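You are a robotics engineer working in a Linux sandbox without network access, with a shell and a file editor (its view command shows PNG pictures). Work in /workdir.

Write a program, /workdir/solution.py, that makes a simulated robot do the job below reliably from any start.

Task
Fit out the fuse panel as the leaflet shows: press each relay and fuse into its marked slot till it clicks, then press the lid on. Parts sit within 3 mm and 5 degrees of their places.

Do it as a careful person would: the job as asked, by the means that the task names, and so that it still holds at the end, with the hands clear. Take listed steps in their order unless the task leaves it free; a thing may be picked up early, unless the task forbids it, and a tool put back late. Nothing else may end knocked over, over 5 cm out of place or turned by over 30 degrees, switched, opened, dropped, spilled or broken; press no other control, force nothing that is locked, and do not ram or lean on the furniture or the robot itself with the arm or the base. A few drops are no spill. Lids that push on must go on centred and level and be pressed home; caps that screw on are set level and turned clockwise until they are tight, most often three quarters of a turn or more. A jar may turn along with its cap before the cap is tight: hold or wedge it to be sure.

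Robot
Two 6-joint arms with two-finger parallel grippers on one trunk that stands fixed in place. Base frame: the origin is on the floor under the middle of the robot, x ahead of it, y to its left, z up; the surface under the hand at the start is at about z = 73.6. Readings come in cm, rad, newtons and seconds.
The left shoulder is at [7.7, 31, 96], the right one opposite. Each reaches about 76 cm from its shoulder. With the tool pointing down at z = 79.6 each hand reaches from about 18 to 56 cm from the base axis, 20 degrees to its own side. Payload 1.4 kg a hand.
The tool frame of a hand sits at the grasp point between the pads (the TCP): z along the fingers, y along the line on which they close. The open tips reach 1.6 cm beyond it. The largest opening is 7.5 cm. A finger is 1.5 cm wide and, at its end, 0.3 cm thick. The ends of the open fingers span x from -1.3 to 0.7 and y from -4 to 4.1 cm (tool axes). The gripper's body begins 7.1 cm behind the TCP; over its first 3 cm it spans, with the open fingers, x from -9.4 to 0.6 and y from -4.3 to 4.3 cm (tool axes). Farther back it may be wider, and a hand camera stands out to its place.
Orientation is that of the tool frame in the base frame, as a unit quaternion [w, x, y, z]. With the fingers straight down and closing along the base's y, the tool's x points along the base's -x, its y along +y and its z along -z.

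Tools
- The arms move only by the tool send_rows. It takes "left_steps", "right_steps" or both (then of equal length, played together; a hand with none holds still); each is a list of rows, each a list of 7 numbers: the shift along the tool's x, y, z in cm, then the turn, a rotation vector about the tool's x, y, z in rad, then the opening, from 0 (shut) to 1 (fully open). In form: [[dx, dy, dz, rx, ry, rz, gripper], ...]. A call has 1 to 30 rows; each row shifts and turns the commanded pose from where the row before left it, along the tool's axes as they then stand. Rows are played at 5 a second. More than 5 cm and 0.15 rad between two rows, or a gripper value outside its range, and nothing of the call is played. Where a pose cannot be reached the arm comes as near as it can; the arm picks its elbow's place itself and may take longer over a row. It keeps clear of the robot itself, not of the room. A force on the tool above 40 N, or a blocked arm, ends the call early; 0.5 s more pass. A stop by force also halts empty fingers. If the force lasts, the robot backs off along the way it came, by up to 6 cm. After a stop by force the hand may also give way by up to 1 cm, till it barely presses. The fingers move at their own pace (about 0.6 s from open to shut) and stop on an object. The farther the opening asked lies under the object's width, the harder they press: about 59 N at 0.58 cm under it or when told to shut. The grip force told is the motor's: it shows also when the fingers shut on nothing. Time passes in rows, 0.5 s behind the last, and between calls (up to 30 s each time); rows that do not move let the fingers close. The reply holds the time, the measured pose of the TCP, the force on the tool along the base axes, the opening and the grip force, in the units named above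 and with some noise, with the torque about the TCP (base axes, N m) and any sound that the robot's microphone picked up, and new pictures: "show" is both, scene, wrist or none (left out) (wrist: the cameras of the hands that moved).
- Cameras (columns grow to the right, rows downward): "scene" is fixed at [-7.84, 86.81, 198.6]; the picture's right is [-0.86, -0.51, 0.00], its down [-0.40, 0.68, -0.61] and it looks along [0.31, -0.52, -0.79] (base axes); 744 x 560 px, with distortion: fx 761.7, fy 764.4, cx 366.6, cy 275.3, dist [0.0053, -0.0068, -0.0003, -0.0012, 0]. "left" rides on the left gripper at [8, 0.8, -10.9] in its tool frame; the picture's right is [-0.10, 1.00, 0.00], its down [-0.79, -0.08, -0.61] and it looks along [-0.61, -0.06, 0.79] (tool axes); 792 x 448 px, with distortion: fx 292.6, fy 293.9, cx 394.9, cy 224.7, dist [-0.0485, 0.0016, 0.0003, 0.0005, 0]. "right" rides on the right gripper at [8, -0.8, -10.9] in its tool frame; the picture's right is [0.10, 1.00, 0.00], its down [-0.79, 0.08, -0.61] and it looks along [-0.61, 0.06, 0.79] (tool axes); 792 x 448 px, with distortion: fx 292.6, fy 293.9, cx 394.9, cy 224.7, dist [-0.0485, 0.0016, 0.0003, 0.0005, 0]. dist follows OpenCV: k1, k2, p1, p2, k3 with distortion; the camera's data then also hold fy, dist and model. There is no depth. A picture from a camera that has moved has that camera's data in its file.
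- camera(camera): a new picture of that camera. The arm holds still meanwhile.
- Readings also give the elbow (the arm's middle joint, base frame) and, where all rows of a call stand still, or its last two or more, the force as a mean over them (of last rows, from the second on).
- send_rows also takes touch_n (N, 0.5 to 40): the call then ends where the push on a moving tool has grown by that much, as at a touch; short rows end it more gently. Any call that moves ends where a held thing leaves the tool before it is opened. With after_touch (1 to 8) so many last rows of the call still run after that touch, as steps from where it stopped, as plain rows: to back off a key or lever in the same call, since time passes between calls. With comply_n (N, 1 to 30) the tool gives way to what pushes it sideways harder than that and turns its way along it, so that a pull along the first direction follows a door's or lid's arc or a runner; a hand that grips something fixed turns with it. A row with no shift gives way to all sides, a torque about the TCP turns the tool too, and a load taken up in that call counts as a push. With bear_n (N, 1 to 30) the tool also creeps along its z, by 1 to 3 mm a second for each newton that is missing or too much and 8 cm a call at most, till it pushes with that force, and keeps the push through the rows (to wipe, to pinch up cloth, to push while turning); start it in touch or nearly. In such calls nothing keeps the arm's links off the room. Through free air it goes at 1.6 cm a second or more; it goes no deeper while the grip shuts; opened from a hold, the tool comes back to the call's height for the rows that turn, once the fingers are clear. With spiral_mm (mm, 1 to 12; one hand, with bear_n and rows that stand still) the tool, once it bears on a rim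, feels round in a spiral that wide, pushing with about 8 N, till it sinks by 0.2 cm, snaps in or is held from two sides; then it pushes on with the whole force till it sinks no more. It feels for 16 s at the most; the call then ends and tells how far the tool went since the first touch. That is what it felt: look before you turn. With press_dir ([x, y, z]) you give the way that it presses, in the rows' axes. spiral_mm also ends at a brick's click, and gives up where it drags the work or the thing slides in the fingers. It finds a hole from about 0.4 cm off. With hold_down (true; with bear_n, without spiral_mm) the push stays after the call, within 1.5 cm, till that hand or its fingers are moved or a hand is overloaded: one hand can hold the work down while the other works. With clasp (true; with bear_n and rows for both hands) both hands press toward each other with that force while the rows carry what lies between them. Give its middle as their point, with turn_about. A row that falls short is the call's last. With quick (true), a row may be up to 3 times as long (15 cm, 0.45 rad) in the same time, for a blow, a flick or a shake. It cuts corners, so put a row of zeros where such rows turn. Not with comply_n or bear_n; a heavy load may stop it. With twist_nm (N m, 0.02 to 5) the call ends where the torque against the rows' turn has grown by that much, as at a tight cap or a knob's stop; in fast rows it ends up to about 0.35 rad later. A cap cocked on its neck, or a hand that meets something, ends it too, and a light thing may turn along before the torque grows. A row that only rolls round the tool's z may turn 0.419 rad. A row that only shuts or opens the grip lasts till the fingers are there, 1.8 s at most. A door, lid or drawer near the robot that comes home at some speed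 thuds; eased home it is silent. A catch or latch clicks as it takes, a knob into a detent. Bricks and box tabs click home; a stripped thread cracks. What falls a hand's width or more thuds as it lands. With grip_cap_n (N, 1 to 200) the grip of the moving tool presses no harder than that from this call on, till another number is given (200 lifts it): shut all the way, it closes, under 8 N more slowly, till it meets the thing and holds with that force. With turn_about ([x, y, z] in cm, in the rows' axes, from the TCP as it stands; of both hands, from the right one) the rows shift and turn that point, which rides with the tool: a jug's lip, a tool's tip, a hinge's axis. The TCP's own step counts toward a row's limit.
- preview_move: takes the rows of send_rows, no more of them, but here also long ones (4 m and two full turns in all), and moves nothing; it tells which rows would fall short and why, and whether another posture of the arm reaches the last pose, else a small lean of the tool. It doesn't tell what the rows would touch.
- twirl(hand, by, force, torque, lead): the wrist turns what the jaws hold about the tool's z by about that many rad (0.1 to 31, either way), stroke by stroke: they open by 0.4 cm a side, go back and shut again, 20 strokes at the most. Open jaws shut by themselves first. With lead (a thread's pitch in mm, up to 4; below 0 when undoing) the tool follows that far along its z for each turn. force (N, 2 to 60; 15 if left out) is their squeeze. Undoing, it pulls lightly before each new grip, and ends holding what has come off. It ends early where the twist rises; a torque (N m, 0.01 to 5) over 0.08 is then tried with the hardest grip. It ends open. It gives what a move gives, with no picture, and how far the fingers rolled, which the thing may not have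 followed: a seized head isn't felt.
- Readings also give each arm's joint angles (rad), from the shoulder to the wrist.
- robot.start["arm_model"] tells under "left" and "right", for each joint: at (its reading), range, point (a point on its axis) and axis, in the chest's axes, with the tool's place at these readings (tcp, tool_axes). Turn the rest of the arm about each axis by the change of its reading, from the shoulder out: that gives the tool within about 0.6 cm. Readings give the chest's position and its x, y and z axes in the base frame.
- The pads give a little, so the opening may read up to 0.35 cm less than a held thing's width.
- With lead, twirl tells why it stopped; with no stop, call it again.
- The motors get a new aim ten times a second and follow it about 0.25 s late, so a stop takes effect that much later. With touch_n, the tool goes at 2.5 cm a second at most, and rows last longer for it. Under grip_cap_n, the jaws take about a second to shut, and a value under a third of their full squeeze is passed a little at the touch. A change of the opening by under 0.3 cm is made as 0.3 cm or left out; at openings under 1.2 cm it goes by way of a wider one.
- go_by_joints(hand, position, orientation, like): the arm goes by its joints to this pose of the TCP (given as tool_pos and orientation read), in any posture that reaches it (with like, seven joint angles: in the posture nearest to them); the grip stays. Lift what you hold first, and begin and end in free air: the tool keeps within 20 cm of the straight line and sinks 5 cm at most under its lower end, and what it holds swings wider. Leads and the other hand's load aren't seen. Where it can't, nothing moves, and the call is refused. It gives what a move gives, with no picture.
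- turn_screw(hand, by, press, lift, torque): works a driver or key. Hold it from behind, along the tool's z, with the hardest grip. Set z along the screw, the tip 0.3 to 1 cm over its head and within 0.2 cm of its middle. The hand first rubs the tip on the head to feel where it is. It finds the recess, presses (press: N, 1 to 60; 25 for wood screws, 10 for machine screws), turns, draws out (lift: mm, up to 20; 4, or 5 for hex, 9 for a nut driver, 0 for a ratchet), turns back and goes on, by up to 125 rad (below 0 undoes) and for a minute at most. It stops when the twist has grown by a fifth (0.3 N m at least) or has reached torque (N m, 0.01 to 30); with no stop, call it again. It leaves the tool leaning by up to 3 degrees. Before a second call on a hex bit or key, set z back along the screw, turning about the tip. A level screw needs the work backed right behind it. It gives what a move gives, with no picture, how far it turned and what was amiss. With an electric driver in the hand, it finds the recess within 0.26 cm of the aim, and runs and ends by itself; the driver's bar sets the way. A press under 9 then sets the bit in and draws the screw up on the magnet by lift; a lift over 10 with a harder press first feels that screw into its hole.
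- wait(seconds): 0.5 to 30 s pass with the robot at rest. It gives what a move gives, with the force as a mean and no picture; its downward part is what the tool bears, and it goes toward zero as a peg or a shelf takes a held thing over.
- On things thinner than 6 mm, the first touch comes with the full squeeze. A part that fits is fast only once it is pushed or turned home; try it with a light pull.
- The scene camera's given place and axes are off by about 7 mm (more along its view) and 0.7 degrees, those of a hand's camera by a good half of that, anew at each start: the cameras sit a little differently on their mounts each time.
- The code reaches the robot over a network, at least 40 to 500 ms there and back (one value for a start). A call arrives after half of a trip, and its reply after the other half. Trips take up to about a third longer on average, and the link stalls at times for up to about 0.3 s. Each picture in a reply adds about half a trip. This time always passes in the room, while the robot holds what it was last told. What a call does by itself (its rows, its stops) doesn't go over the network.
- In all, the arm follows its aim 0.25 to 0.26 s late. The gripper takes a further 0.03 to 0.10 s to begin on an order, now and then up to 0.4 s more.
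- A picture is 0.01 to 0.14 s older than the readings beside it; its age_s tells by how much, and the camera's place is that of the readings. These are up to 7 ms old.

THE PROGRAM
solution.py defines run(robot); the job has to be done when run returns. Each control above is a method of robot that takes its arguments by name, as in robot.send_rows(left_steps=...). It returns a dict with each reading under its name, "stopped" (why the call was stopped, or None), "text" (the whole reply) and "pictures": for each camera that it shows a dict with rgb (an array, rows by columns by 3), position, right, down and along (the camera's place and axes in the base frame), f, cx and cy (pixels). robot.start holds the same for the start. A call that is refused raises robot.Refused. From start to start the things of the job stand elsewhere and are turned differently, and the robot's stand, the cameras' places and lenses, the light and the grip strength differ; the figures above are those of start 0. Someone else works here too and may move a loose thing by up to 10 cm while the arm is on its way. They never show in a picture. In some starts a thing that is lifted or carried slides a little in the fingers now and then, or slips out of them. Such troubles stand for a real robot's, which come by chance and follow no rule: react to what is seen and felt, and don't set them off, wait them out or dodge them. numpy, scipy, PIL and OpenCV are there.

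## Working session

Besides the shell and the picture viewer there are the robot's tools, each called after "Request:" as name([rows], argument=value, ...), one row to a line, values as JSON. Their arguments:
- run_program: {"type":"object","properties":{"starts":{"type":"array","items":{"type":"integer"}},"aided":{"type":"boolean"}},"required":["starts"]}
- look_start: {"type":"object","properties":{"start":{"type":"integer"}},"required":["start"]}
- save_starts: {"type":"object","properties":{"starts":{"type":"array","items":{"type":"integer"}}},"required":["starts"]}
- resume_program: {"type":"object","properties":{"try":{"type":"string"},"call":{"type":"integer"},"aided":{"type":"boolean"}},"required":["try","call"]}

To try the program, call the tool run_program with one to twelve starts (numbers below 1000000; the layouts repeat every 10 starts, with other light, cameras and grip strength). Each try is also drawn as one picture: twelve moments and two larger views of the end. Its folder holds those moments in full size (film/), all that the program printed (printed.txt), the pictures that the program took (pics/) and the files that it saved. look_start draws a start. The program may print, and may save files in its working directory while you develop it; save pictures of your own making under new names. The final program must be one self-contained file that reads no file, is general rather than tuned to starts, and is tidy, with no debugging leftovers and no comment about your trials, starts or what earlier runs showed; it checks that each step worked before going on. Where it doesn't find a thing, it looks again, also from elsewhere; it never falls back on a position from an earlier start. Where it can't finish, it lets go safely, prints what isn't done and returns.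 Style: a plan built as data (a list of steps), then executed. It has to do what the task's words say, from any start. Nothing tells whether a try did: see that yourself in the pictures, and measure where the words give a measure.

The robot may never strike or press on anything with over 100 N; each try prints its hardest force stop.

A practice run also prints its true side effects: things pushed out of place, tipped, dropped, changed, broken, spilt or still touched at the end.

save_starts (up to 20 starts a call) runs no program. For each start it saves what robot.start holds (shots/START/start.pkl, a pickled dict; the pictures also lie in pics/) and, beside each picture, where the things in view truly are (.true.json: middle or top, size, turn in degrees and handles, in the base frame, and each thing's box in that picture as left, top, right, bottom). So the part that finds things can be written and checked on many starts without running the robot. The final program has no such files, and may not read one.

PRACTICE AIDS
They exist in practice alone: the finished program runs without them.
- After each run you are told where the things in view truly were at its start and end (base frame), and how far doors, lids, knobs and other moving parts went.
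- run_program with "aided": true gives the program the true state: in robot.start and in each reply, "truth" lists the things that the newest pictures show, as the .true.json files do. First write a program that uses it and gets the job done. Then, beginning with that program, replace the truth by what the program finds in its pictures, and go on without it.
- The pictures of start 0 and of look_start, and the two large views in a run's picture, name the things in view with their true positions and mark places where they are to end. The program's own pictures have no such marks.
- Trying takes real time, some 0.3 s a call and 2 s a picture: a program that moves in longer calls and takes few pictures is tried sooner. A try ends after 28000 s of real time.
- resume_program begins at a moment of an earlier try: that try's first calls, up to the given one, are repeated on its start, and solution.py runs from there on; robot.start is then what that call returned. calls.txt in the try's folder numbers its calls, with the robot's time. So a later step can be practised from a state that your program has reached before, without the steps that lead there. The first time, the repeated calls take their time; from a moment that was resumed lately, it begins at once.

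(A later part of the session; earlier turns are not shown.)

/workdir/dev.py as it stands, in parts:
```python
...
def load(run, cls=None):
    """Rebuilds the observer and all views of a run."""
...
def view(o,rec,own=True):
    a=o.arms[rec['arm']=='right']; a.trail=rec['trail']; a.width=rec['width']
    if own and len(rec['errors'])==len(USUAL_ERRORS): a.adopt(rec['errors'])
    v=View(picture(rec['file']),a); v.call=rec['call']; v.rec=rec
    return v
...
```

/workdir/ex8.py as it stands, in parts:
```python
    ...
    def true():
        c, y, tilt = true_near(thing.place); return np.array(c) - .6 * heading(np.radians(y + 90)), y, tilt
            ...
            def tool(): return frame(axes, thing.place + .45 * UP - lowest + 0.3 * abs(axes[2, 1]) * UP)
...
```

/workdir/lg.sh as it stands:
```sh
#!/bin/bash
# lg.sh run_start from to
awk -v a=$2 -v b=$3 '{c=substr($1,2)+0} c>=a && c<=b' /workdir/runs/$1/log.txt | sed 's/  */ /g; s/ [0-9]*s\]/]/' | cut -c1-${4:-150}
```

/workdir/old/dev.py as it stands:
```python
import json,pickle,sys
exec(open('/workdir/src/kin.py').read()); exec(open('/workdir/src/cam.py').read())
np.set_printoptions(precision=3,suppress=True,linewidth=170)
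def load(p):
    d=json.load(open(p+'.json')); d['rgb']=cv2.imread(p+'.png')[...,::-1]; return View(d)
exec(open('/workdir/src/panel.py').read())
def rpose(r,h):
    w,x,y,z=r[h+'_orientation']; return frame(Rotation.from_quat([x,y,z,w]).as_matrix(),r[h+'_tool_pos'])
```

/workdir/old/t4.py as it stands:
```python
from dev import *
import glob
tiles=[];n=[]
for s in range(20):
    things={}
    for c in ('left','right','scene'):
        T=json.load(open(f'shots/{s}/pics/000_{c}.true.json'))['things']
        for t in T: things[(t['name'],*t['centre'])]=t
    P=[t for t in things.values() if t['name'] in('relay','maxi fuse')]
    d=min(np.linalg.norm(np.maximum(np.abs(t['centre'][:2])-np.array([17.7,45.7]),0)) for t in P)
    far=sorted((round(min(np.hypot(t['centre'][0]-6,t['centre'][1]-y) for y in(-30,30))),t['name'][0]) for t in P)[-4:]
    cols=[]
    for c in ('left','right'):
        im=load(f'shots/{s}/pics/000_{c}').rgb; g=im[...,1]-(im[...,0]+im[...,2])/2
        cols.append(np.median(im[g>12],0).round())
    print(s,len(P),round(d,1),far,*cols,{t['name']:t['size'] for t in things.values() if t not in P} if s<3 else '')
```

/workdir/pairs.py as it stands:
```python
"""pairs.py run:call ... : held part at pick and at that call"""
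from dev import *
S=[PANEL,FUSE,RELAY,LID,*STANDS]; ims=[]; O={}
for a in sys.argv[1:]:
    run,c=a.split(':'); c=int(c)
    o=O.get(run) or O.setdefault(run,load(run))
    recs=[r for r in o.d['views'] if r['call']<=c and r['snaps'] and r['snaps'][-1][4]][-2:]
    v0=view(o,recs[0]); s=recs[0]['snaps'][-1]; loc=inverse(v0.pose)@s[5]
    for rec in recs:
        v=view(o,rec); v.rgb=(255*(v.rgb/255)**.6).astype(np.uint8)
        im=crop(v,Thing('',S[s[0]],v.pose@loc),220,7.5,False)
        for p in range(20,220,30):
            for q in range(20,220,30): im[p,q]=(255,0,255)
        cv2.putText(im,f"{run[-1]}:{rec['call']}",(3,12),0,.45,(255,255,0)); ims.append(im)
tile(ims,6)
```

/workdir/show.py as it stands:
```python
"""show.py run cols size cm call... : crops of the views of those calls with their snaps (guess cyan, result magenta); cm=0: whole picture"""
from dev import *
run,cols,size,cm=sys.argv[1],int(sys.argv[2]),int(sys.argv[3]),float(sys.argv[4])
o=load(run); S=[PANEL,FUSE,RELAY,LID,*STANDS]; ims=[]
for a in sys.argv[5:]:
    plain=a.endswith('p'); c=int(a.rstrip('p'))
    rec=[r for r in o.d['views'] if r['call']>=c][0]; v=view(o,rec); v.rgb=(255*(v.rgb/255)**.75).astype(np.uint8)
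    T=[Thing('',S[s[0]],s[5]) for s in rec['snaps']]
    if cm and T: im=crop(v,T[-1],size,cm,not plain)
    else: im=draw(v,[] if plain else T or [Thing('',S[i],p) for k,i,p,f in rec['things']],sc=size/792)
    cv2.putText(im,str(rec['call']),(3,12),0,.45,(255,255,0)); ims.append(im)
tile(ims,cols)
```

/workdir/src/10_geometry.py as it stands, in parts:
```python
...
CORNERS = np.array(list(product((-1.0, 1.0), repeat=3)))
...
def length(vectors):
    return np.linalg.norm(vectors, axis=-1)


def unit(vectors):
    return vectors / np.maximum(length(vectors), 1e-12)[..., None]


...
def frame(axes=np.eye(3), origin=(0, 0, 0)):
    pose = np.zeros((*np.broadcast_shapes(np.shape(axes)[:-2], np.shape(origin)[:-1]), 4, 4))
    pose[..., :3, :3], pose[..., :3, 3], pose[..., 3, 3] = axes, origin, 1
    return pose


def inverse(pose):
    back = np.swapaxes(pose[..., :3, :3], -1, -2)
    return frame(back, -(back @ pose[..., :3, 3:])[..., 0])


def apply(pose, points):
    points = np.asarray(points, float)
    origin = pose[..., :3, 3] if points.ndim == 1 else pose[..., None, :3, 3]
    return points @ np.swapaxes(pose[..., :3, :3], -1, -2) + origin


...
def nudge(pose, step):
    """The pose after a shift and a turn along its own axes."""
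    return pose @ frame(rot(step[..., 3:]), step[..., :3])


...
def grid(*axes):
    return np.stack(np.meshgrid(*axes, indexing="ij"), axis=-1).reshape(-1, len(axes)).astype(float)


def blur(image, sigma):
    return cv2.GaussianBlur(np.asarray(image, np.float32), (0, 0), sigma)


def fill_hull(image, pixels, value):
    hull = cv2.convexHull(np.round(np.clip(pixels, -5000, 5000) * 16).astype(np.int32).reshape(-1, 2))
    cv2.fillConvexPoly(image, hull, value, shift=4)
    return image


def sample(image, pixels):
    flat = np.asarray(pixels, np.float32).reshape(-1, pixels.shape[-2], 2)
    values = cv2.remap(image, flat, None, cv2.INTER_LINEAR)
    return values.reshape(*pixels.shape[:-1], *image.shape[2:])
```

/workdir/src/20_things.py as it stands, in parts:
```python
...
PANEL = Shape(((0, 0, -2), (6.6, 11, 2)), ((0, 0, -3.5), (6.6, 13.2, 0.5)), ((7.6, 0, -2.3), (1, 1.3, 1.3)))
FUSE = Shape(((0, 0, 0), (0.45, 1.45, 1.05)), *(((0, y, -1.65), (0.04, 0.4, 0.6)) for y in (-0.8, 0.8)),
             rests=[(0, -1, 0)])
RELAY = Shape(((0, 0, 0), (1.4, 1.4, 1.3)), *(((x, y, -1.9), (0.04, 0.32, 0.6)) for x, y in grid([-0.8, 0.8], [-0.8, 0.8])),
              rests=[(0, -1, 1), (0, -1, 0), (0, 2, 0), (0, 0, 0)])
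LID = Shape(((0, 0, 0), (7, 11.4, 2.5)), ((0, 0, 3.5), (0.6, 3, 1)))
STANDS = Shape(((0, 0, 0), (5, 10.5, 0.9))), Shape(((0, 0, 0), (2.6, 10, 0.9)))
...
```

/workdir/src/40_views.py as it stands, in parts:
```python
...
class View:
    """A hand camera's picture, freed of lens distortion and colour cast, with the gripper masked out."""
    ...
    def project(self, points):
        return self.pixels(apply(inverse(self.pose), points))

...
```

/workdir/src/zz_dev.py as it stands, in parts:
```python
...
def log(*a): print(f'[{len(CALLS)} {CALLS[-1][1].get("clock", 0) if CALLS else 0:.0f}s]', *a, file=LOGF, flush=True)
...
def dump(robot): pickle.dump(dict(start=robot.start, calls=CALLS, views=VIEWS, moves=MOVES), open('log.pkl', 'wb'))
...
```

View /workdir/v/m.png

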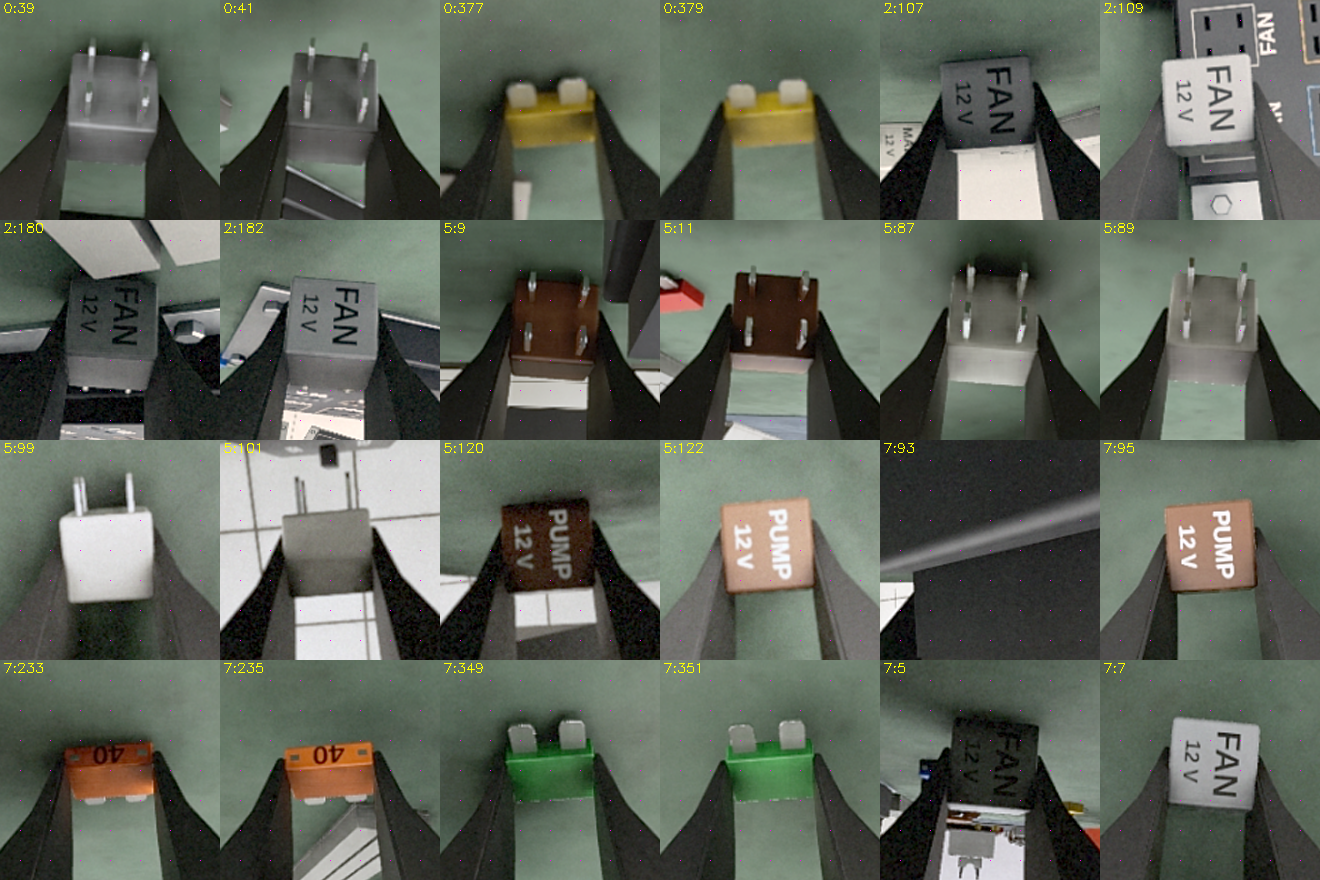

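```bash
cd /workdir && cat > /tmp/a.py <<'E'
from dev import *
S=[PANEL,FUSE,RELAY,LID,*STANDS]; P=[]
for s in (0,2,3,5,7,9):
    o=load(f'016_start{s}'); ref=None
    for rec in o.d['views']:
        if not(rec['snaps'] and rec['snaps'][-1][4]) or not rec['file']: continue
        v=view(o,rec); v.arm=None; sn=rec['snaps'][-1]; v.rec=None
        if not rec['load']: ref=v,sn
        else:
            P.append((s,rec['call'],rec['load'],sn[0],ref[0].__dict__,v.__dict__,inverse(ref[0].tool)@ref[1][5]))
pickle.dump(P,open('v/pairs.pkl','wb')); print(len(P))
E
python3 - < /tmp/a.py
cat > t5.py <<'E'
from dev import *
S=[PANEL,FUSE,RELAY,LID,*STANDS]
def edges(view):
    down, right = np.gradient(np.log(blur(view.rgb, 0.9) + 15), axis=(0, 1))
    doubled = ((right + 1j * down) ** 2).sum(axis=2)
    doubled /= np.sqrt(np.abs(doubled) * (blur(np.abs(doubled), 2.5) + 0.002)) + 1e-9
    return np.dstack([doubled.real, doubled.imag]).astype(np.float32)
def surface(view, shape, pose):
    corners = shape.corners + 0.08 * CORNERS
    pixels = np.argwhere(fill_hull(np.zeros_like(view.clear), view.project(apply(pose, corners)), 1) & view.clear)[:, ::-1]
    camera = inverse(pose) @ view.pose
    rays = np.insert(pixels, 2, 1, axis=1) @ (camera[:3, :3] @ np.linalg.inv(view.lens)).T
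    walls = (corners[:, [0, -1], None] - camera[:3, 3]) / rays
    enter, leave = walls.min(axis=1).max(axis=-1), walls.max(axis=1).min(axis=-1)
    depth = np.where(enter < leave, enter, np.inf).min(axis=0)
    return (camera[:3, 3] + rays * depth[:, None])[np.isfinite(depth)]
def slid(first, view, shape, hold):
    points = surface(first, shape, first.tool @ hold)
    marks = sample(edges(first), first.project(apply(first.tool @ hold, points)))
    strongest = np.argsort(-length(marks))[:600:2]
    points, marks, seen = points[strongest], marks[strongest], edges(view)
    best = np.zeros(6)
    def score(steps):
        found = sample(seen, view.project(apply(nudge(view.tool@frame(origin=hold[:3,3]), steps) @frame(hold[:3,:3]), points)))
        return (found * marks).sum(axis=(-1, -2)) / (marks ** 2).sum()
    steps=grid(np.arange(-.7,.71,.07),[0],np.arange(-.7,.71,.07),[0],np.arange(-.24,.25,.03),[0])
    sc=score(steps)-0.03*length(steps*[1,1,1,0,3,0]); best=steps[sc.argmax()]
    steps=best+grid(np.arange(-.1,.11,.025),[-.04,0,.04],np.arange(-.1,.11,.025),[0],np.arange(-.03,.031,.01),[0])
    sc=score(steps)-0.03*length(steps*[1,1,1,0,3,0])
    z=score(grid([-.03,0,.03],[-.04,0,.04],[0],[0],[0],[0])).max()
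    return steps[sc.argmax()],sc.max(),z
def V(d):
    v=View.__new__(View); v.__dict__=d; return v
t=time.time()
for s,c,k,sh,a,b,h in pickle.load(open('v/pairs.pkl','rb')):
    st,sc,z=slid(V(a),V(b),S[sh],h)
    if sc-z>.03 or z<.5: print(s,c,k,(st*[1,1,1,1,57,1])[[0,1,2,4]],f'{sc:.2f} {z:.2f}')
print(time.time()-t)
E
python3 t5.py
```

```text
133
0 52 FAN [-0.17 -0.04  0.22 -1.71] 0.61 0.56
0 99 PUMP [-0.16  0.04  0.23 -1.14] 0.58 0.51
0 128 PUMP [-0.14  0.04  0.17 -2.28] 0.63 0.59
0 156 60 A [-0.26 -0.04  0.45 -4.56] 0.59 0.47
0 172 40 A [ 0.05  0.   -0.02  3.42] 0.79 0.71
0 182 40 A [-0.04  0.    0.09 -7.41] 0.57 0.46
0 198 50 A [-0.3   0.    0.64  6.84] 0.66 0.57
0 217 40 A [ 0.02  0.   -0.06  1.14] 0.88 0.85
0 244 60 A [-0.21  0.    0.49  4.56] 0.60 0.55
0 265 20 A [-0.14  0.    0.24  2.28] 0.74 0.65
0 275 20 A [-0.35 -0.04  0.61 -1.71] 0.53 0.42
0 305 30 A [ 0.44 -0.04 -0.34 14.25] 0.42 0.35
0 334 30 A [-0.07  0.    0.12 -3.42] 0.59 0.55
0 361 50 A [ 0.    0.04 -0.07 -7.98] 0.58 0.51
0 390 20 A [-0.14  0.    0.24 -2.28] 0.61 0.52Traceback (most recent call last):
  File "/workdir/t5.py", line 36, in <module>
    st,sc,z=slid(V(a),V(b),S[sh],h)
            ~~~~^^^^^^^^^^^^^^^^^^^
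  File "/workdir/t5.py", line 19, in slid
    marks = sample(edges(first), first.project(apply(first.tool @ hold, points)))
  File "/workdir/src/10_geometry.py", line 109, in sample
    values = cv2.remap(image, flat, None, cv2.INTER_LINEAR)
cv2.error: OpenCV(4.12.0) /io/opencv/modules/imgproc/src/imgwarp.cpp:1713: error: (-215:Assertion failed) dst.cols < SHRT_MAX && dst.rows < SHRT_MAX && src.cols < SHRT_MAX && src.rows < SHRT_MAX in function 'remap'
```

```bash
cd /workdir && python3 - <<'E'
s=open('t5.py').read()
i=s.index('    steps=grid(np.arange(-.7'); j=s.index('def V')
s=s[:i]+'''    ray=unit(hold[:3,3]-(inverse(view.tool)@view.pose)[:3,3])
    ways=np.array([[*np.cross(ray,[0,1,0]),0,0,0],[0,1,0,0,0,0],[0,0,0,0,1,0]])
    g=grid(np.arange(-.8,.81,.025),[-.04,0,.04],np.arange(-.24,.25,.02))
    sc=score(g@ways); k=(sc-0.1*length(g*[1,1,3])).argmax()
    z=sc[(np.abs(g[:,0])<.06)&(np.abs(g[:,2])<.025)].max()
    return g[k],sc[k],z
'''+s[j:]
s=s.replace("(st*[1,1,1,1,57,1])[[0,1,2,4]]","st*[1,1,57]").replace("    marks = sample(edges","    points=points[::1+len(points)//20000]\n    marks = sample(edges").replace("z<.5","z<.42")
open('t5.py','w').write(s)
E
python3 t5.py
```

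```text
0 156 60 A [ 0.    0.   -6.84] 0.57 0.48
0 182 40 A [ 0.    0.   -7.98] 0.58 0.48
0 275 20 A [ 0.03 -0.04 -7.98] 0.52 0.44
0 305 30 A [-0.12 -0.04  4.56] 0.40 0.37
0 334 30 A [ 0.    0.   -4.56] 0.59 0.55
0 361 50 A [ 0.03  0.04 -6.84] 0.58 0.52
0 390 20 A [ 0.    0.   -4.56] 0.59 0.55
0 410 lid [-0.75  0.    2.28] 0.65 0.23
0 427 lid [-0.72  0.    1.14] 0.64 0.18
2 250 FAN [-0.1  0.  11.4] 0.59 0.30
2 288 FAN [ 0.  0. -0.] 0.34 0.34
2 305 FAN [0.1  0.   1.14] 0.32 0.26
2 346 FAN [ 0.03  0.   -0.  ] 0.37 0.37
3 339 60 A [ 0.    0.   -4.56] 0.68 0.64
3 359 40 A [ 0.18  0.04 10.26] 0.58 0.50
3 370 40 A [ 0.   0.  -5.7] 0.62 0.56
3 418 40 A [ 0.03  0.   -4.56] 0.64 0.60
5 11 PUMP [-0.2   0.    3.42] 0.62 0.54
5 101 MAIN [ 0.03 -0.04 -5.7 ] 0.61 0.48
5 180 PUMP [-0.05 -0.04 -4.56] 0.55 0.43
5 326 PUMP [ 0.  0. -0.] 0.40 0.40
5 383 PUMP [0.   0.   1.14] 0.40 0.40
7 35 FAN [-0.22 -0.04 -2.28] 0.46 0.24
7 95 PUMP [-0.7   0.   -2.28] 0.17 0.05
7 145 PUMP [ 0.  0. -0.] 0.41 0.41
9 51 PUMP [ 0.  0. -0.] 0.39 0.39
11.915887594223022
```

```bash
cd /workdir && python3 pairs.py 016_start0:156 016_start0:182 016_start0:275 016_start3:359 016_start5:180 016_start7:35 016_start2:250 016_start0:305 016_start5:101
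```

```text
(no output)
```

View /workdir/v/m.png

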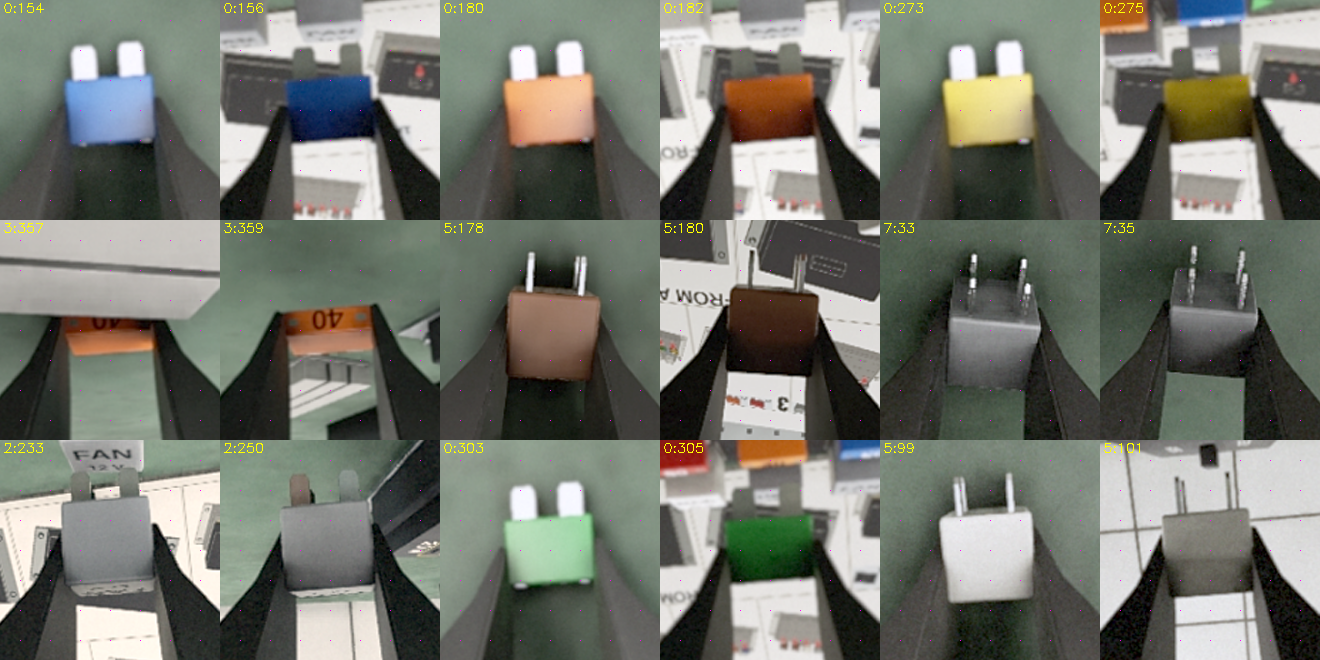

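```bash
cd /workdir && python3 - <<'E'
s=open('t5.py').read()
i=s.index('    down, right = np.gradient'); j=s.index('    return np.dstack')
s=s[:i]+'''    rgb = blur((view.rgb/255+.02)**G, 0.9)
    down, right = np.gradient(rgb, axis=(0, 1))
    doubled = ((right + 1j * down) ** 2).sum(axis=2)
    doubled /= np.sqrt(np.abs(doubled) * (blur(np.abs(doubled), 2.5) + G*G*0.001*blur(rgb.mean(axis=2),4)**2)) + 1e-12
'''+s[j:]
s=s.replace("def edges","G=float(sys.argv[1])\ndef edges")
open('t5.py','w').write(s)
E
for g in 1 1.5 2.2; do echo G $g; python3 t5.py $g; done
```

```text
G 1
0 410 lid [-0.75  0.    2.28] 0.41 0.16
0 427 lid [-0.72  0.04  1.14] 0.43 0.16
2 109 FAN [ 0.    0.   -3.42] 0.81 0.78
2 250 FAN [0.05 0.   4.56] 0.59 0.35
2 288 FAN [ 0.  0. -0.] 0.33 0.33
2 305 FAN [0.08 0.   1.14] 0.28 0.27
2 346 FAN [ 0.05  0.   -0.  ] 0.26 0.26
3 173 FAN [ 0.08 -0.04  3.42] 0.38 0.37
3 289 PUMP [ 0.  0. -0.] 0.41 0.41
3 359 40 A [ 0.2   0.04 13.68] 0.63 0.50
5 11 PUMP [-0.22  0.    2.28] 0.52 0.37
5 101 MAIN [ 0.03 -0.04 -5.7 ] 0.75 0.62
5 180 PUMP [-0.07  0.   -2.28] 0.56 0.51
5 326 PUMP [ 0.  0. -0.] 0.35 0.35
5 383 PUMP [ 0.  0. -0.] 0.34 0.34
5 400 PUMP [ 0.  0. -0.] 0.40 0.40
7 35 FAN [-0.22 -0.04 -2.28] 0.45 0.25
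7 95 PUMP [ 0.  0. -0.] 0.06 0.06
7 145 PUMP [ 0.  0. -0.] 0.37 0.37
7 389 50 A [ 0.    0.04 -0.  ] 0.41 0.41
7 471 lid [ 0.  0. -0.] 0.29 0.29
16.822675466537476
G 1.5
0 410 lid [-0.75  0.    2.28] 0.45 0.17
0 427 lid [-0.72  0.    1.14] 0.45 0.15
2 250 FAN [0.05 0.   4.56] 0.57 0.35
2 288 FAN [ 0.  0. -0.] 0.33 0.33
2 305 FAN [0.08 0.   1.14] 0.28 0.26
2 346 FAN [0.03 0.   1.14] 0.24 0.24
3 173 FAN [ 0.05 -0.04  3.42] 0.36 0.32
3 289 PUMP [ 0.  0. -0.] 0.41 0.41
3 359 40 A [ 0.23  0.04 13.68] 0.66 0.47
5 11 PUMP [-0.22  0.    2.28] 0.52 0.32
5 101 MAIN [ 0.05 -0.04 -6.84] 0.77 0.65
5 326 PUMP [ 0.  0. -0.] 0.34 0.34
5 383 PUMP [ 0.  0. -0.] 0.38 0.38
5 400 PUMP [ 0.  0. -0.] 0.41 0.41
7 35 FAN [-0.27 -0.04 -1.14] 0.45 0.27
7 95 PUMP [ 0.    0.04 -0.  ] 0.07 0.07
7 145 PUMP [ 0.  0. -0.] 0.34 0.34
7 319 30 A [ 0.  0. -0.] 0.41 0.41
7 389 50 A [ 0.03  0.04 -0.  ] 0.36 0.37
7 471 lid [ 0.  0. -0.] 0.24 0.24
14.909754514694214
G 2.2
0 23 FAN [-0.22  0.    9.12] 0.82 0.76
0 410 lid [-0.78  0.04  2.28] 0.41 0.14
0 427 lid [-0.72  0.04  1.14] 0.41 0.14
2 109 FAN [ 0.03  0.   -4.56] 0.79 0.75
2 250 FAN [0.05 0.   4.56] 0.64 0.41
2 288 FAN [ 0.  0. -0.] 0.33 0.33
2 305 FAN [0.08 0.   1.14] 0.28 0.27
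2 346 FAN [ 0.05  0.   -0.  ] 0.24 0.24
3 173 FAN [0.05 0.   3.42] 0.38 0.35
3 289 PUMP [ 0.  0. -0.] 0.40 0.40
3 359 40 A [ 0.23  0.04 13.68] 0.65 0.45
5 11 PUMP [-0.22  0.    2.28] 0.43 0.26
5 101 MAIN [ 0.05 -0.04 -6.84] 0.76 0.64
5 326 PUMP [ 0.  0. -0.] 0.34 0.34
5 383 PUMP [ 0.  0. -0.] 0.32 0.32
5 400 PUMP [ 0.  0. -0.] 0.38 0.38
7 35 FAN [-0.27 -0.04 -1.14] 0.42 0.28
7 95 PUMP [ 0.    0.04 -0.  ] 0.10 0.10
7 106 PUMP [ 0.  0. -0.] 0.42 0.42
7 145 PUMP [ 0.  0. -0.] 0.27 0.27
7 319 30 A [ 0.  0. -0.] 0.38 0.38
7 361 30 A [ 0.  0. -0.] 0.36 0.36
7 389 50 A [ 0.05  0.04 -0.  ] 0.28 0.28
7 471 lid [ 0.  0. -0.] 0.27 0.27
15.97530221939087
```

```bash
cd /workdir && ./lg.sh 016_start0 400 472 150 | grep -v "bear 4\|settled \[" | head -60; python3 show.py 016_start0 3 440 0 401 406 407 408 410 427
```

```text
[400] STEP 20 press the lid on
[400] MOVE fit lid right 0.8 lean 65 65 [ 71. -30.51 76.42] [50.55 8.04 79.22] rest 0
[401] snap 401 [-4.27 -1.04 0.01 -0.01 -0.07 6.57] 0.04
[401] SETBACK the lid is not where it was
[404] spot lid [0.75 1.16 0. ] [ 71.25 -31.09 76.42] 0
[404] MOVE fit lid right 1.3 lean 53 53 [ 71.25 -31.09 76.42] [50.55 8.04 79.22] rest 0
[405] snap 405 [ 0.74 0.22 -0. 0. -0.02 -0.21] 0.67
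[406] snap 406 [-0.24 0.23 0. -0.01 0.03 0.07] 0.32
[408] snap 408 held [ 0.23 0. -0.04 0.05 0.21 0.09] 0.16
[409] picked 5.92 [ 0.24 0. -0.12 0.05 -0.07 0.09]
[410] snap 410 held [ 0.06 0. -0.22 0.23 -1.88 0.02] 0.14
[413] rub [0.77 0.31] ([50.8, 7.8, 80.0], 96.0, 0)
[414] bear 8 0.98 [ 0.28 -0.12 0.59 -0.02 -0.37 0.63] [4.1, 6.8, 8.7] ([50.7, 7.8, 80.0], 96.0, 0)
[418] rub [0.89 0.2 ] ([50.8, 7.8, 80.1], 96.0, 0)
[419] bear 8 0.95 [ 0.13 0. 0.55 0.17 -1.03 0.45] [3.5, 5.4, 10.1] ([50.8, 7.8, 80.0], 96.0, 0)
[423] rub [0.88 0.15] ([50.8, 7.8, 80.1], 96.0, 0)
[424] bear 8 0.95 [ 0.08 0.08 0.56 0.15 -0.75 0.22] [2.3, 3.9, 9.7] ([50.8, 7.8, 80.0], 96.0, 0)
[425] SETBACK the lid does not click home
[427] snap 427 held [ 0.04 0. -0.33 -0.12 -4.46 -0.03] 0.20
[431] MOVE fit lid right 2.6 lean 65 65 [ 70.61 -31.3 76.42] [50.55 8.04 79.22] rest 0
[432] snap 432 [-2.87 -0.87 0.01 -0.07 0.08 0.31] 0.24
[432] SETBACK the lid is not where it was
[435] spot lid [0.75 1.16 0. ] [ 71.02 -31.82 76.42] 0
[435] MOVE fit lid right 4.7 lean 65 65 [ 71.02 -31.82 76.42] [50.55 8.04 79.22] rest 0
[436] snap 436 [-2.99 -0.96 0.01 -0.03 0. -0.08] 0.22
[436] SETBACK the lid is not where it was
[439] spot lid [0.71 0.99 0. ] [ 70.64 -31.75 76.42] 0
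[439] MOVE fit lid right 5.1 lean 53 53 [ 70.64 -31.75 76.42] [50.55 8.04 79.22] rest 0
[440] snap 440 [ 0.27 0.12 -0. -0.01 0. 0.56] 0.63
[441] snap 441 [-0.03 0.03 -0.01 0.02 -0.02 -0.1 ] 0.30
[441] SETBACK the lid is not where it was
[446] spot lid [0.68 1.16 0. ] [ 71.08 -31.87 76.42] 0
[446] MOVE fit lid right 6.6 lean 65 65 [ 71.08 -31.87 76.42] [50.55 8.04 79.22] rest 0
[447] snap 447 [-3.66 -0.74 0.01 -0.04 -0.07 -1.41] 0.31
[448] snap 448 [ 0.91 1.76 -0.05 0.37 0.09 1.36] 0.20
[448] SETBACK the lid is not where it was
[453] spot lid [0.77 1.22 0. ] [ 71.11 -31.78 76.42] 0
[453] MOVE fit lid right 7.1 lean 53 53 [ 71.11 -31.78 76.42] [50.55 8.04 79.22] rest 0
[454] snap 454 [ 0.62 0.38 -0. 0. -0.01 0.01] 0.63
[455] snap 455 [-0.14 -1.27 -0. -0.02 0.04 -0.11] 0.36
[459] snap 459 held [ 0.01 -0.07 -0.05 -0.07 0.11 0.13] 0.26
[460] picked 5.95 [ 0.28 -0.07 -0.05 -0.07 0.08 0.13]
[461] snap 461 held [-0.09 -0.01 -0.09 -0.12 -0.51 0.15] 0.34
[464] rub [0.53 0.21] ([50.8, 7.7, 80.2], 96.0, 1)
[465] bear 8 0.13 [ 0.25 -0.08 -0.27 0.24 -0.66 0.14] [2.6, 4.2, 7.4] ([50.7, 7.8, 80.0], 96.0, 0)
[466] bear 13 0.07 [ 0.52 0.03 -0.51 0.16 -0.93 0.43] [4.1, 6.8, 11.7] ([50.7, 7.7, 80.0], 96.0, 0)
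[467] bear 18 0.02 [ 0.76 0.2 -0.9 0.55 -1.52 0.51] [3.2, 4.4, 16.0] ([50.7, 7.7, 80.0], 96.0, 0)
[468] !! None ['heard: snap']
[468] bear 23 0.21 [ 0.83 0.19 -1.15 0.84 -1.92 0.66] [3.6, 5.6, 21.6] ([50.7, 7.8, 79.9], 96.0, 0)
[470] bear 0.5 -0.00 [ 0.01 -0.08 -0.02 -0.15 0.3 -0.05] [7.8, 9.8, -1.0] ([50.7, 7.8, 79.9], 96.0, 0)
[472] STEP 21 take the hands away
```

View /workdir/v/m.png

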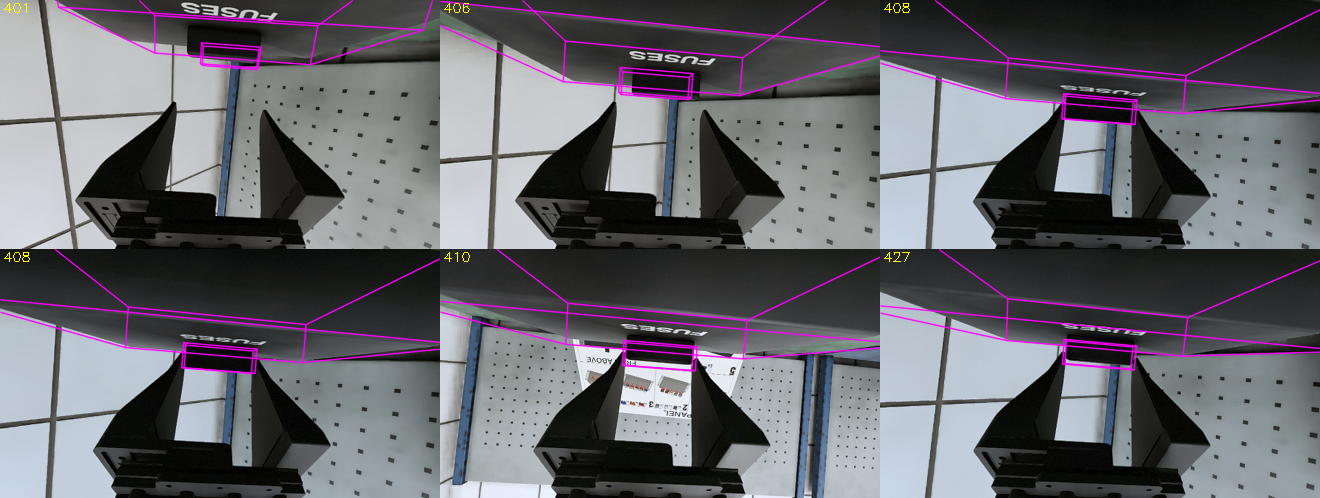

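```bash
cd /workdir
python3 drags.py 016 | cut -c1-150; python3 - <<'E'
import pickle,numpy as np
for s in (0,2,3,5,7,9):
    d=pickle.load(open(f'/workdir/runs/016_start{s}/log.pkl','rb'))
    prev=None
    for i,(kw,r) in enumerate(d['calls']):
        T=[t for t in r.get('truth',[]) if t['name'] in('relay','maxi fuse','fuse panel lid')]
        if prev and len(T)==len(prev) and min(r['left_width'],r['right_width'])>3.5 and max(r['left_grip_force'],r['right_grip_force'])<5:
            for a,b in zip(prev,T):
                if np.linalg.norm(np.subtract(a['centre'],b['centre']))>2: print(s,i+1,a['name'],a['centre'],a['yaw'],a['tilt'],b['centre'],b['yaw'],b['tilt'])
        prev=T
E
```

```text
0 0  50 A left 5 [-0.56 -0.   -0.83] plan [-7.07  7.08] tip [-7.22  7.19 -0.03] moved [[-6.5, 6.7, 0.0]] rel -35
0 7  40 A right  [ 0.18  0.53 -0.83] plan [  0. -14.] tip [ -0.39 -14.12  -0.46] moved [[0.0, -13.2, 0.0], [-17.1, -27.0, 0.5]] rel -104
016_start0 tilts [1, 1, 0, 1, 0, 0, 0, 0, 1, 0, 0, 0, 1, 0, 1]
2 5  40 A left 5 [-0.56 -0.   -0.83] plan [-2.59  9.65] tip [-2.68  9.55 -0.37] moved [[-2.6, 8.7, 0.0]] rel 139
2 11  50 A left 6 [-0.64  0.   -0.77] plan [-2.59  9.65] tip [-2.62  9.74 -0.14] moved [[-2.6, 8.8, 0.0]] rel 160
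2 18  30 A left 7 [-0.64  0.   -0.77] plan [-3.62 13.52] tip [-3.88 13.83 -0.39] moved [[-4.4, 13.0, 0.0]] rel -31
2 25  60 A right  [-0.7   0.01 -0.71] plan [-7.07 -7.07] tip [-8.   -7.3  -1.16] moved [[-0.9, -0.5, 0.0], [-22.6, -23.1, 0.5]] rel -139
2 38  60 A right  [-0.65  0.   -0.76] plan [-7.08 -7.07] tip [-7.42 -7.18 -0.22] moved [[-6.7, -7.1, 0.0], [-21.9, -22.7, 0.5]] rel -138
2 46  50 A left 5 [-0.24 -0.66 -0.72] plan [-9.9  9.9] tip [-10.33   9.26  -1.14] moved [[0.0, 0.0, 0.0]] rel -142
2 59  50 A left 5 [-0.65  0.41 -0.63] plan [-9.9  9.9] tip [-10.43   9.4   -1.17] moved [[-0.1, 0.1, 0.0]] rel -142
2 72  50 A left 5 [-0.24 -0.65 -0.72] plan [-9.89  9.9 ] tip [-10.29   8.98  -1.11] moved [[0.0, 0.0, 0.0]] rel -142
2 84  50 A left 5 [-0.28  0.73 -0.62] plan [-9.9  9.9] tip [-9.89  9.95 -0.36] moved [[-9.6, 9.2, 0.0]] rel -142
016_start2 tilts [0]
3 4  MAIN right  [-0.01 -0.01 -1.  ] plan [  7.   -12.13] tip [  6.13 -12.7   -0.02] moved [[7.7, -11.2, 0.0]] rel -12
3 16  30 A left 5 [-0.2  -0.01 -0.98] plan [-7.07  7.07] tip [-7.19  6.84 -0.03] moved [[-7.0, 6.3, 0.0]] rel 173
3 23  60 A left 5 [-0.56 -0.   -0.83] plan [-3.5   6.06] tip [-3.48  5.78 -0.12] moved [[-3.3, 5.2, 0.0]] rel 52
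3 29  30 A left 6 [-0.64 -0.   -0.77] plan [-7.07 -7.07] tip [-6.85 -7.24  0.05] moved [[-6.2, -7.1, 0.0]] rel -145
3 37  50 A right  [-0.2  -0.52 -0.83] plan [  0. -10.] tip [-0.02 -9.97 -0.07] moved [[0.6, -9.5, 0.0]] rel -81
3 44  50 A right  [-0.56  0.   -0.83] plan [ 0.  -2.5] tip [-0.28 -2.3  -0.38] moved [[0.0, -2.0, 0.0]] rel -77
3 50  40 A left 5 [-0.24 -0.66 -0.71] plan [-7.   12.13] tip [-7.51 11.36 -1.12] moved [[0.0, 0.0, 0.0]] rel -118
3 65  40 A left 5 [-0.66  0.42 -0.63] plan [-7.   12.12] tip [-7.54 11.36 -0.9 ] moved [[0.0, -0.0, 0.0]] rel -118
3 77  40 A left 5 [-0.3  -0.78 -0.54] plan [-7.   12.12] tip [-6.81 11.97  0.  ] moved [[-6.7, 10.7, 0.0]] rel -116
3 84  20 A left 5 [-0.23 -0.6  -0.76] plan [-3.62 13.52] tip [-3.7  12.96  0.04] moved [[-3.5, 12.2, 0.0]] rel -79
016_start3 tilts [1, 0, 1, 1, 1, 0, 1, 0, 1, 0, 0, 1]
5 15  30 A left 7 [-0.64 -0.   -0.77] plan [2.25 3.9 ] tip [ 2.15  3.91 -0.14] moved [[1.9, 3.3, 0.0]] rel 25
016_start5 tilts [0, 0, 4]
016_start7 tilts [0, 1, 1, 0, 0, 1, 0, 0, 1, 1, 1, 1, 1, 0, 1]
9 55  FAN left 5. [-0.25 -0.61 -0.75] plan [ 0. 14.] tip [-1.41 14.42 -2.42] moved [[0.2, 2.2, 0.0]] rel 46
9 67  FAN left 5. [-0.64  0.38 -0.67] plan [ 0. 14.] tip [-1.29 14.5  -2.27] moved [[-0.1, -1.5, 0.0]] rel 177
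016_start9 tilts [0]
5 128 relay [29.3, 12.4, 75.2] 33.0 0 [37.2, 16.1, 74.7] 57.0 90
9 82 relay [31.6, -24.8, 75.3] 26.0 90 [24.3, -22.5, 75.3] 23.0 90
```

```bash
cd /workdir && ls shots/0 shots/0/pics; python3 -c "
import json
T=json.load(open('shots/4/pics/000_scene.true.json'))
T=T if isinstance(T,list) else T.get('things',T)
for t in T:
    if t['name'] not in('maxi fuse','relay'): print({k:v for k,v in t.items() if k!='box'})
"; cat t4.py; ls *.py v
```

```text
shots/0:
pics
start.pkl

shots/0/pics:
000_left.json
000_left.png
000_left.true.json
000_right.json
000_right.png
000_right.true.json
000_scene.json
000_scene.png
000_scene.true.json
{'name': 'fuse panel lid', 'centre': [75.6, 50.1, 78.2], 'size': [22.8, 14.0, 7.0], 'yaw': -5.0, 'tilt': 0, 'foot_top_z': [74.7, 81.7]}
{'name': 'fuse stand', 'centre': [6.4, 69.3, 75.6], 'size': [21.0, 10.0, 1.8], 'yaw': -30.0, 'tilt': 0, 'foot_top_z': [74.7, 76.5]}
from dev import *
from multiprocessing import Pool
cv2.setNumThreads(1)
def lean(T): return round(np.degrees(np.arctan2(-T[2,0],-T[2,2])))
def f(run):
    o=stocked(run,Planner); t0=time.time(); out=[]
    parts=o.bench.things[4:]
    def seat(r,c): return o.panel.pose@frame(origin=slot_centre(r,c)+UP*(1.3 if r==0 else 1.05))
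    def do(m):
        s=f'{m.action[0]}{m.arm.name[0]}({lean(m.thing.pose@m.grasp)},{lean(m.goal@m.grasp)}|{m.cost:.1f})'
        if m.action=='fit' and abs(m.grasp[1,1])<.5: s+='X'
        if m.action=='drag': s+=f'[{min(length((m.thing.place-a.kin.base)[:2]) for a in o.arms):.0f} d{length(m.goal[:3,3]-m.thing.place):.0f} t{length(rotvec(m.goal@inverse(m.thing.pose))):.1f} r{abs((m.goal@m.grasp)[2,1]):.1f}]'
        m.thing.pose=m.goal; return s
    full=Thing('full',Shape(((0,0,1),(6,10.5,1.6))),o.panel.pose)
    for _ in range(25):
        o.bench.things.append(full)
        hard=[p for p in parts if np.isinf(o.grasp_effort(p.shape,p.pose[None],o.bench.without(p)).min())]
        o.bench.things.remove(full)
        hard.sort(key=lambda p:min(length((p.place-a.kin.base)[:2]) for a in o.arms))
        for p in hard:
            m=o.plan_carry(p,seat(0 if p.shape is RELAY else 1,2),False)
            if np.isinf(m.cost): m=o.plan_drag(p)
            if np.isfinite(m.cost): out.append(f'{parts.index(p)}:'+do(m)); break
        else: break
    out.append(f'\n  LEFT {[(round(min(length((p.place-a.kin.base)[:2]) for a in o.arms)),p.place[:2].round()) for p in hard]}\n ')
    for r,c in [*np.ndindex(3,5),(3,0)]:
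        S=seat(r,c) if r<3 else raised(o.panel.pose,1.3)
        for _ in range(6):
            m=min([o.plan_carry(p,S) for p in o.bench.things if p.kind==(LEAFLET[r][c] if r<3 else 'lid') and not p.fitted],key=lambda m:m.cost)
            if np.isinf(m.cost): out.append('FAIL'); break
            out.append(do(m))
            if m.action=='fit': m.thing.fitted=True; break
        out.append(';')
    print(run,f'{time.time()-t0:.0f}s',__import__('resource').getrusage(0).ru_maxrss >> 10,' '.join(out),flush=True)
with Pool(2) as p: p.map(f,sys.argv[1:] or list(pickle.load(open('v/calib.pkl','rb'))),1)
brief.py
build.py
dev.py
drags.py
ed.py
ex7.py
ex8.py
ex9.py
miss.py
mont.py
pairs.py
show.py
solution.py
t1.py
t2.py
t3.py
t4.py
t5.py
touch.py

v:
a.png
b.png
calib.pkl
col.pkl
fits.pkl
m.png
m0.png
m1.png
m2.png
med.npy
pairs.pkl
sight.pkl
stock.pkl
```

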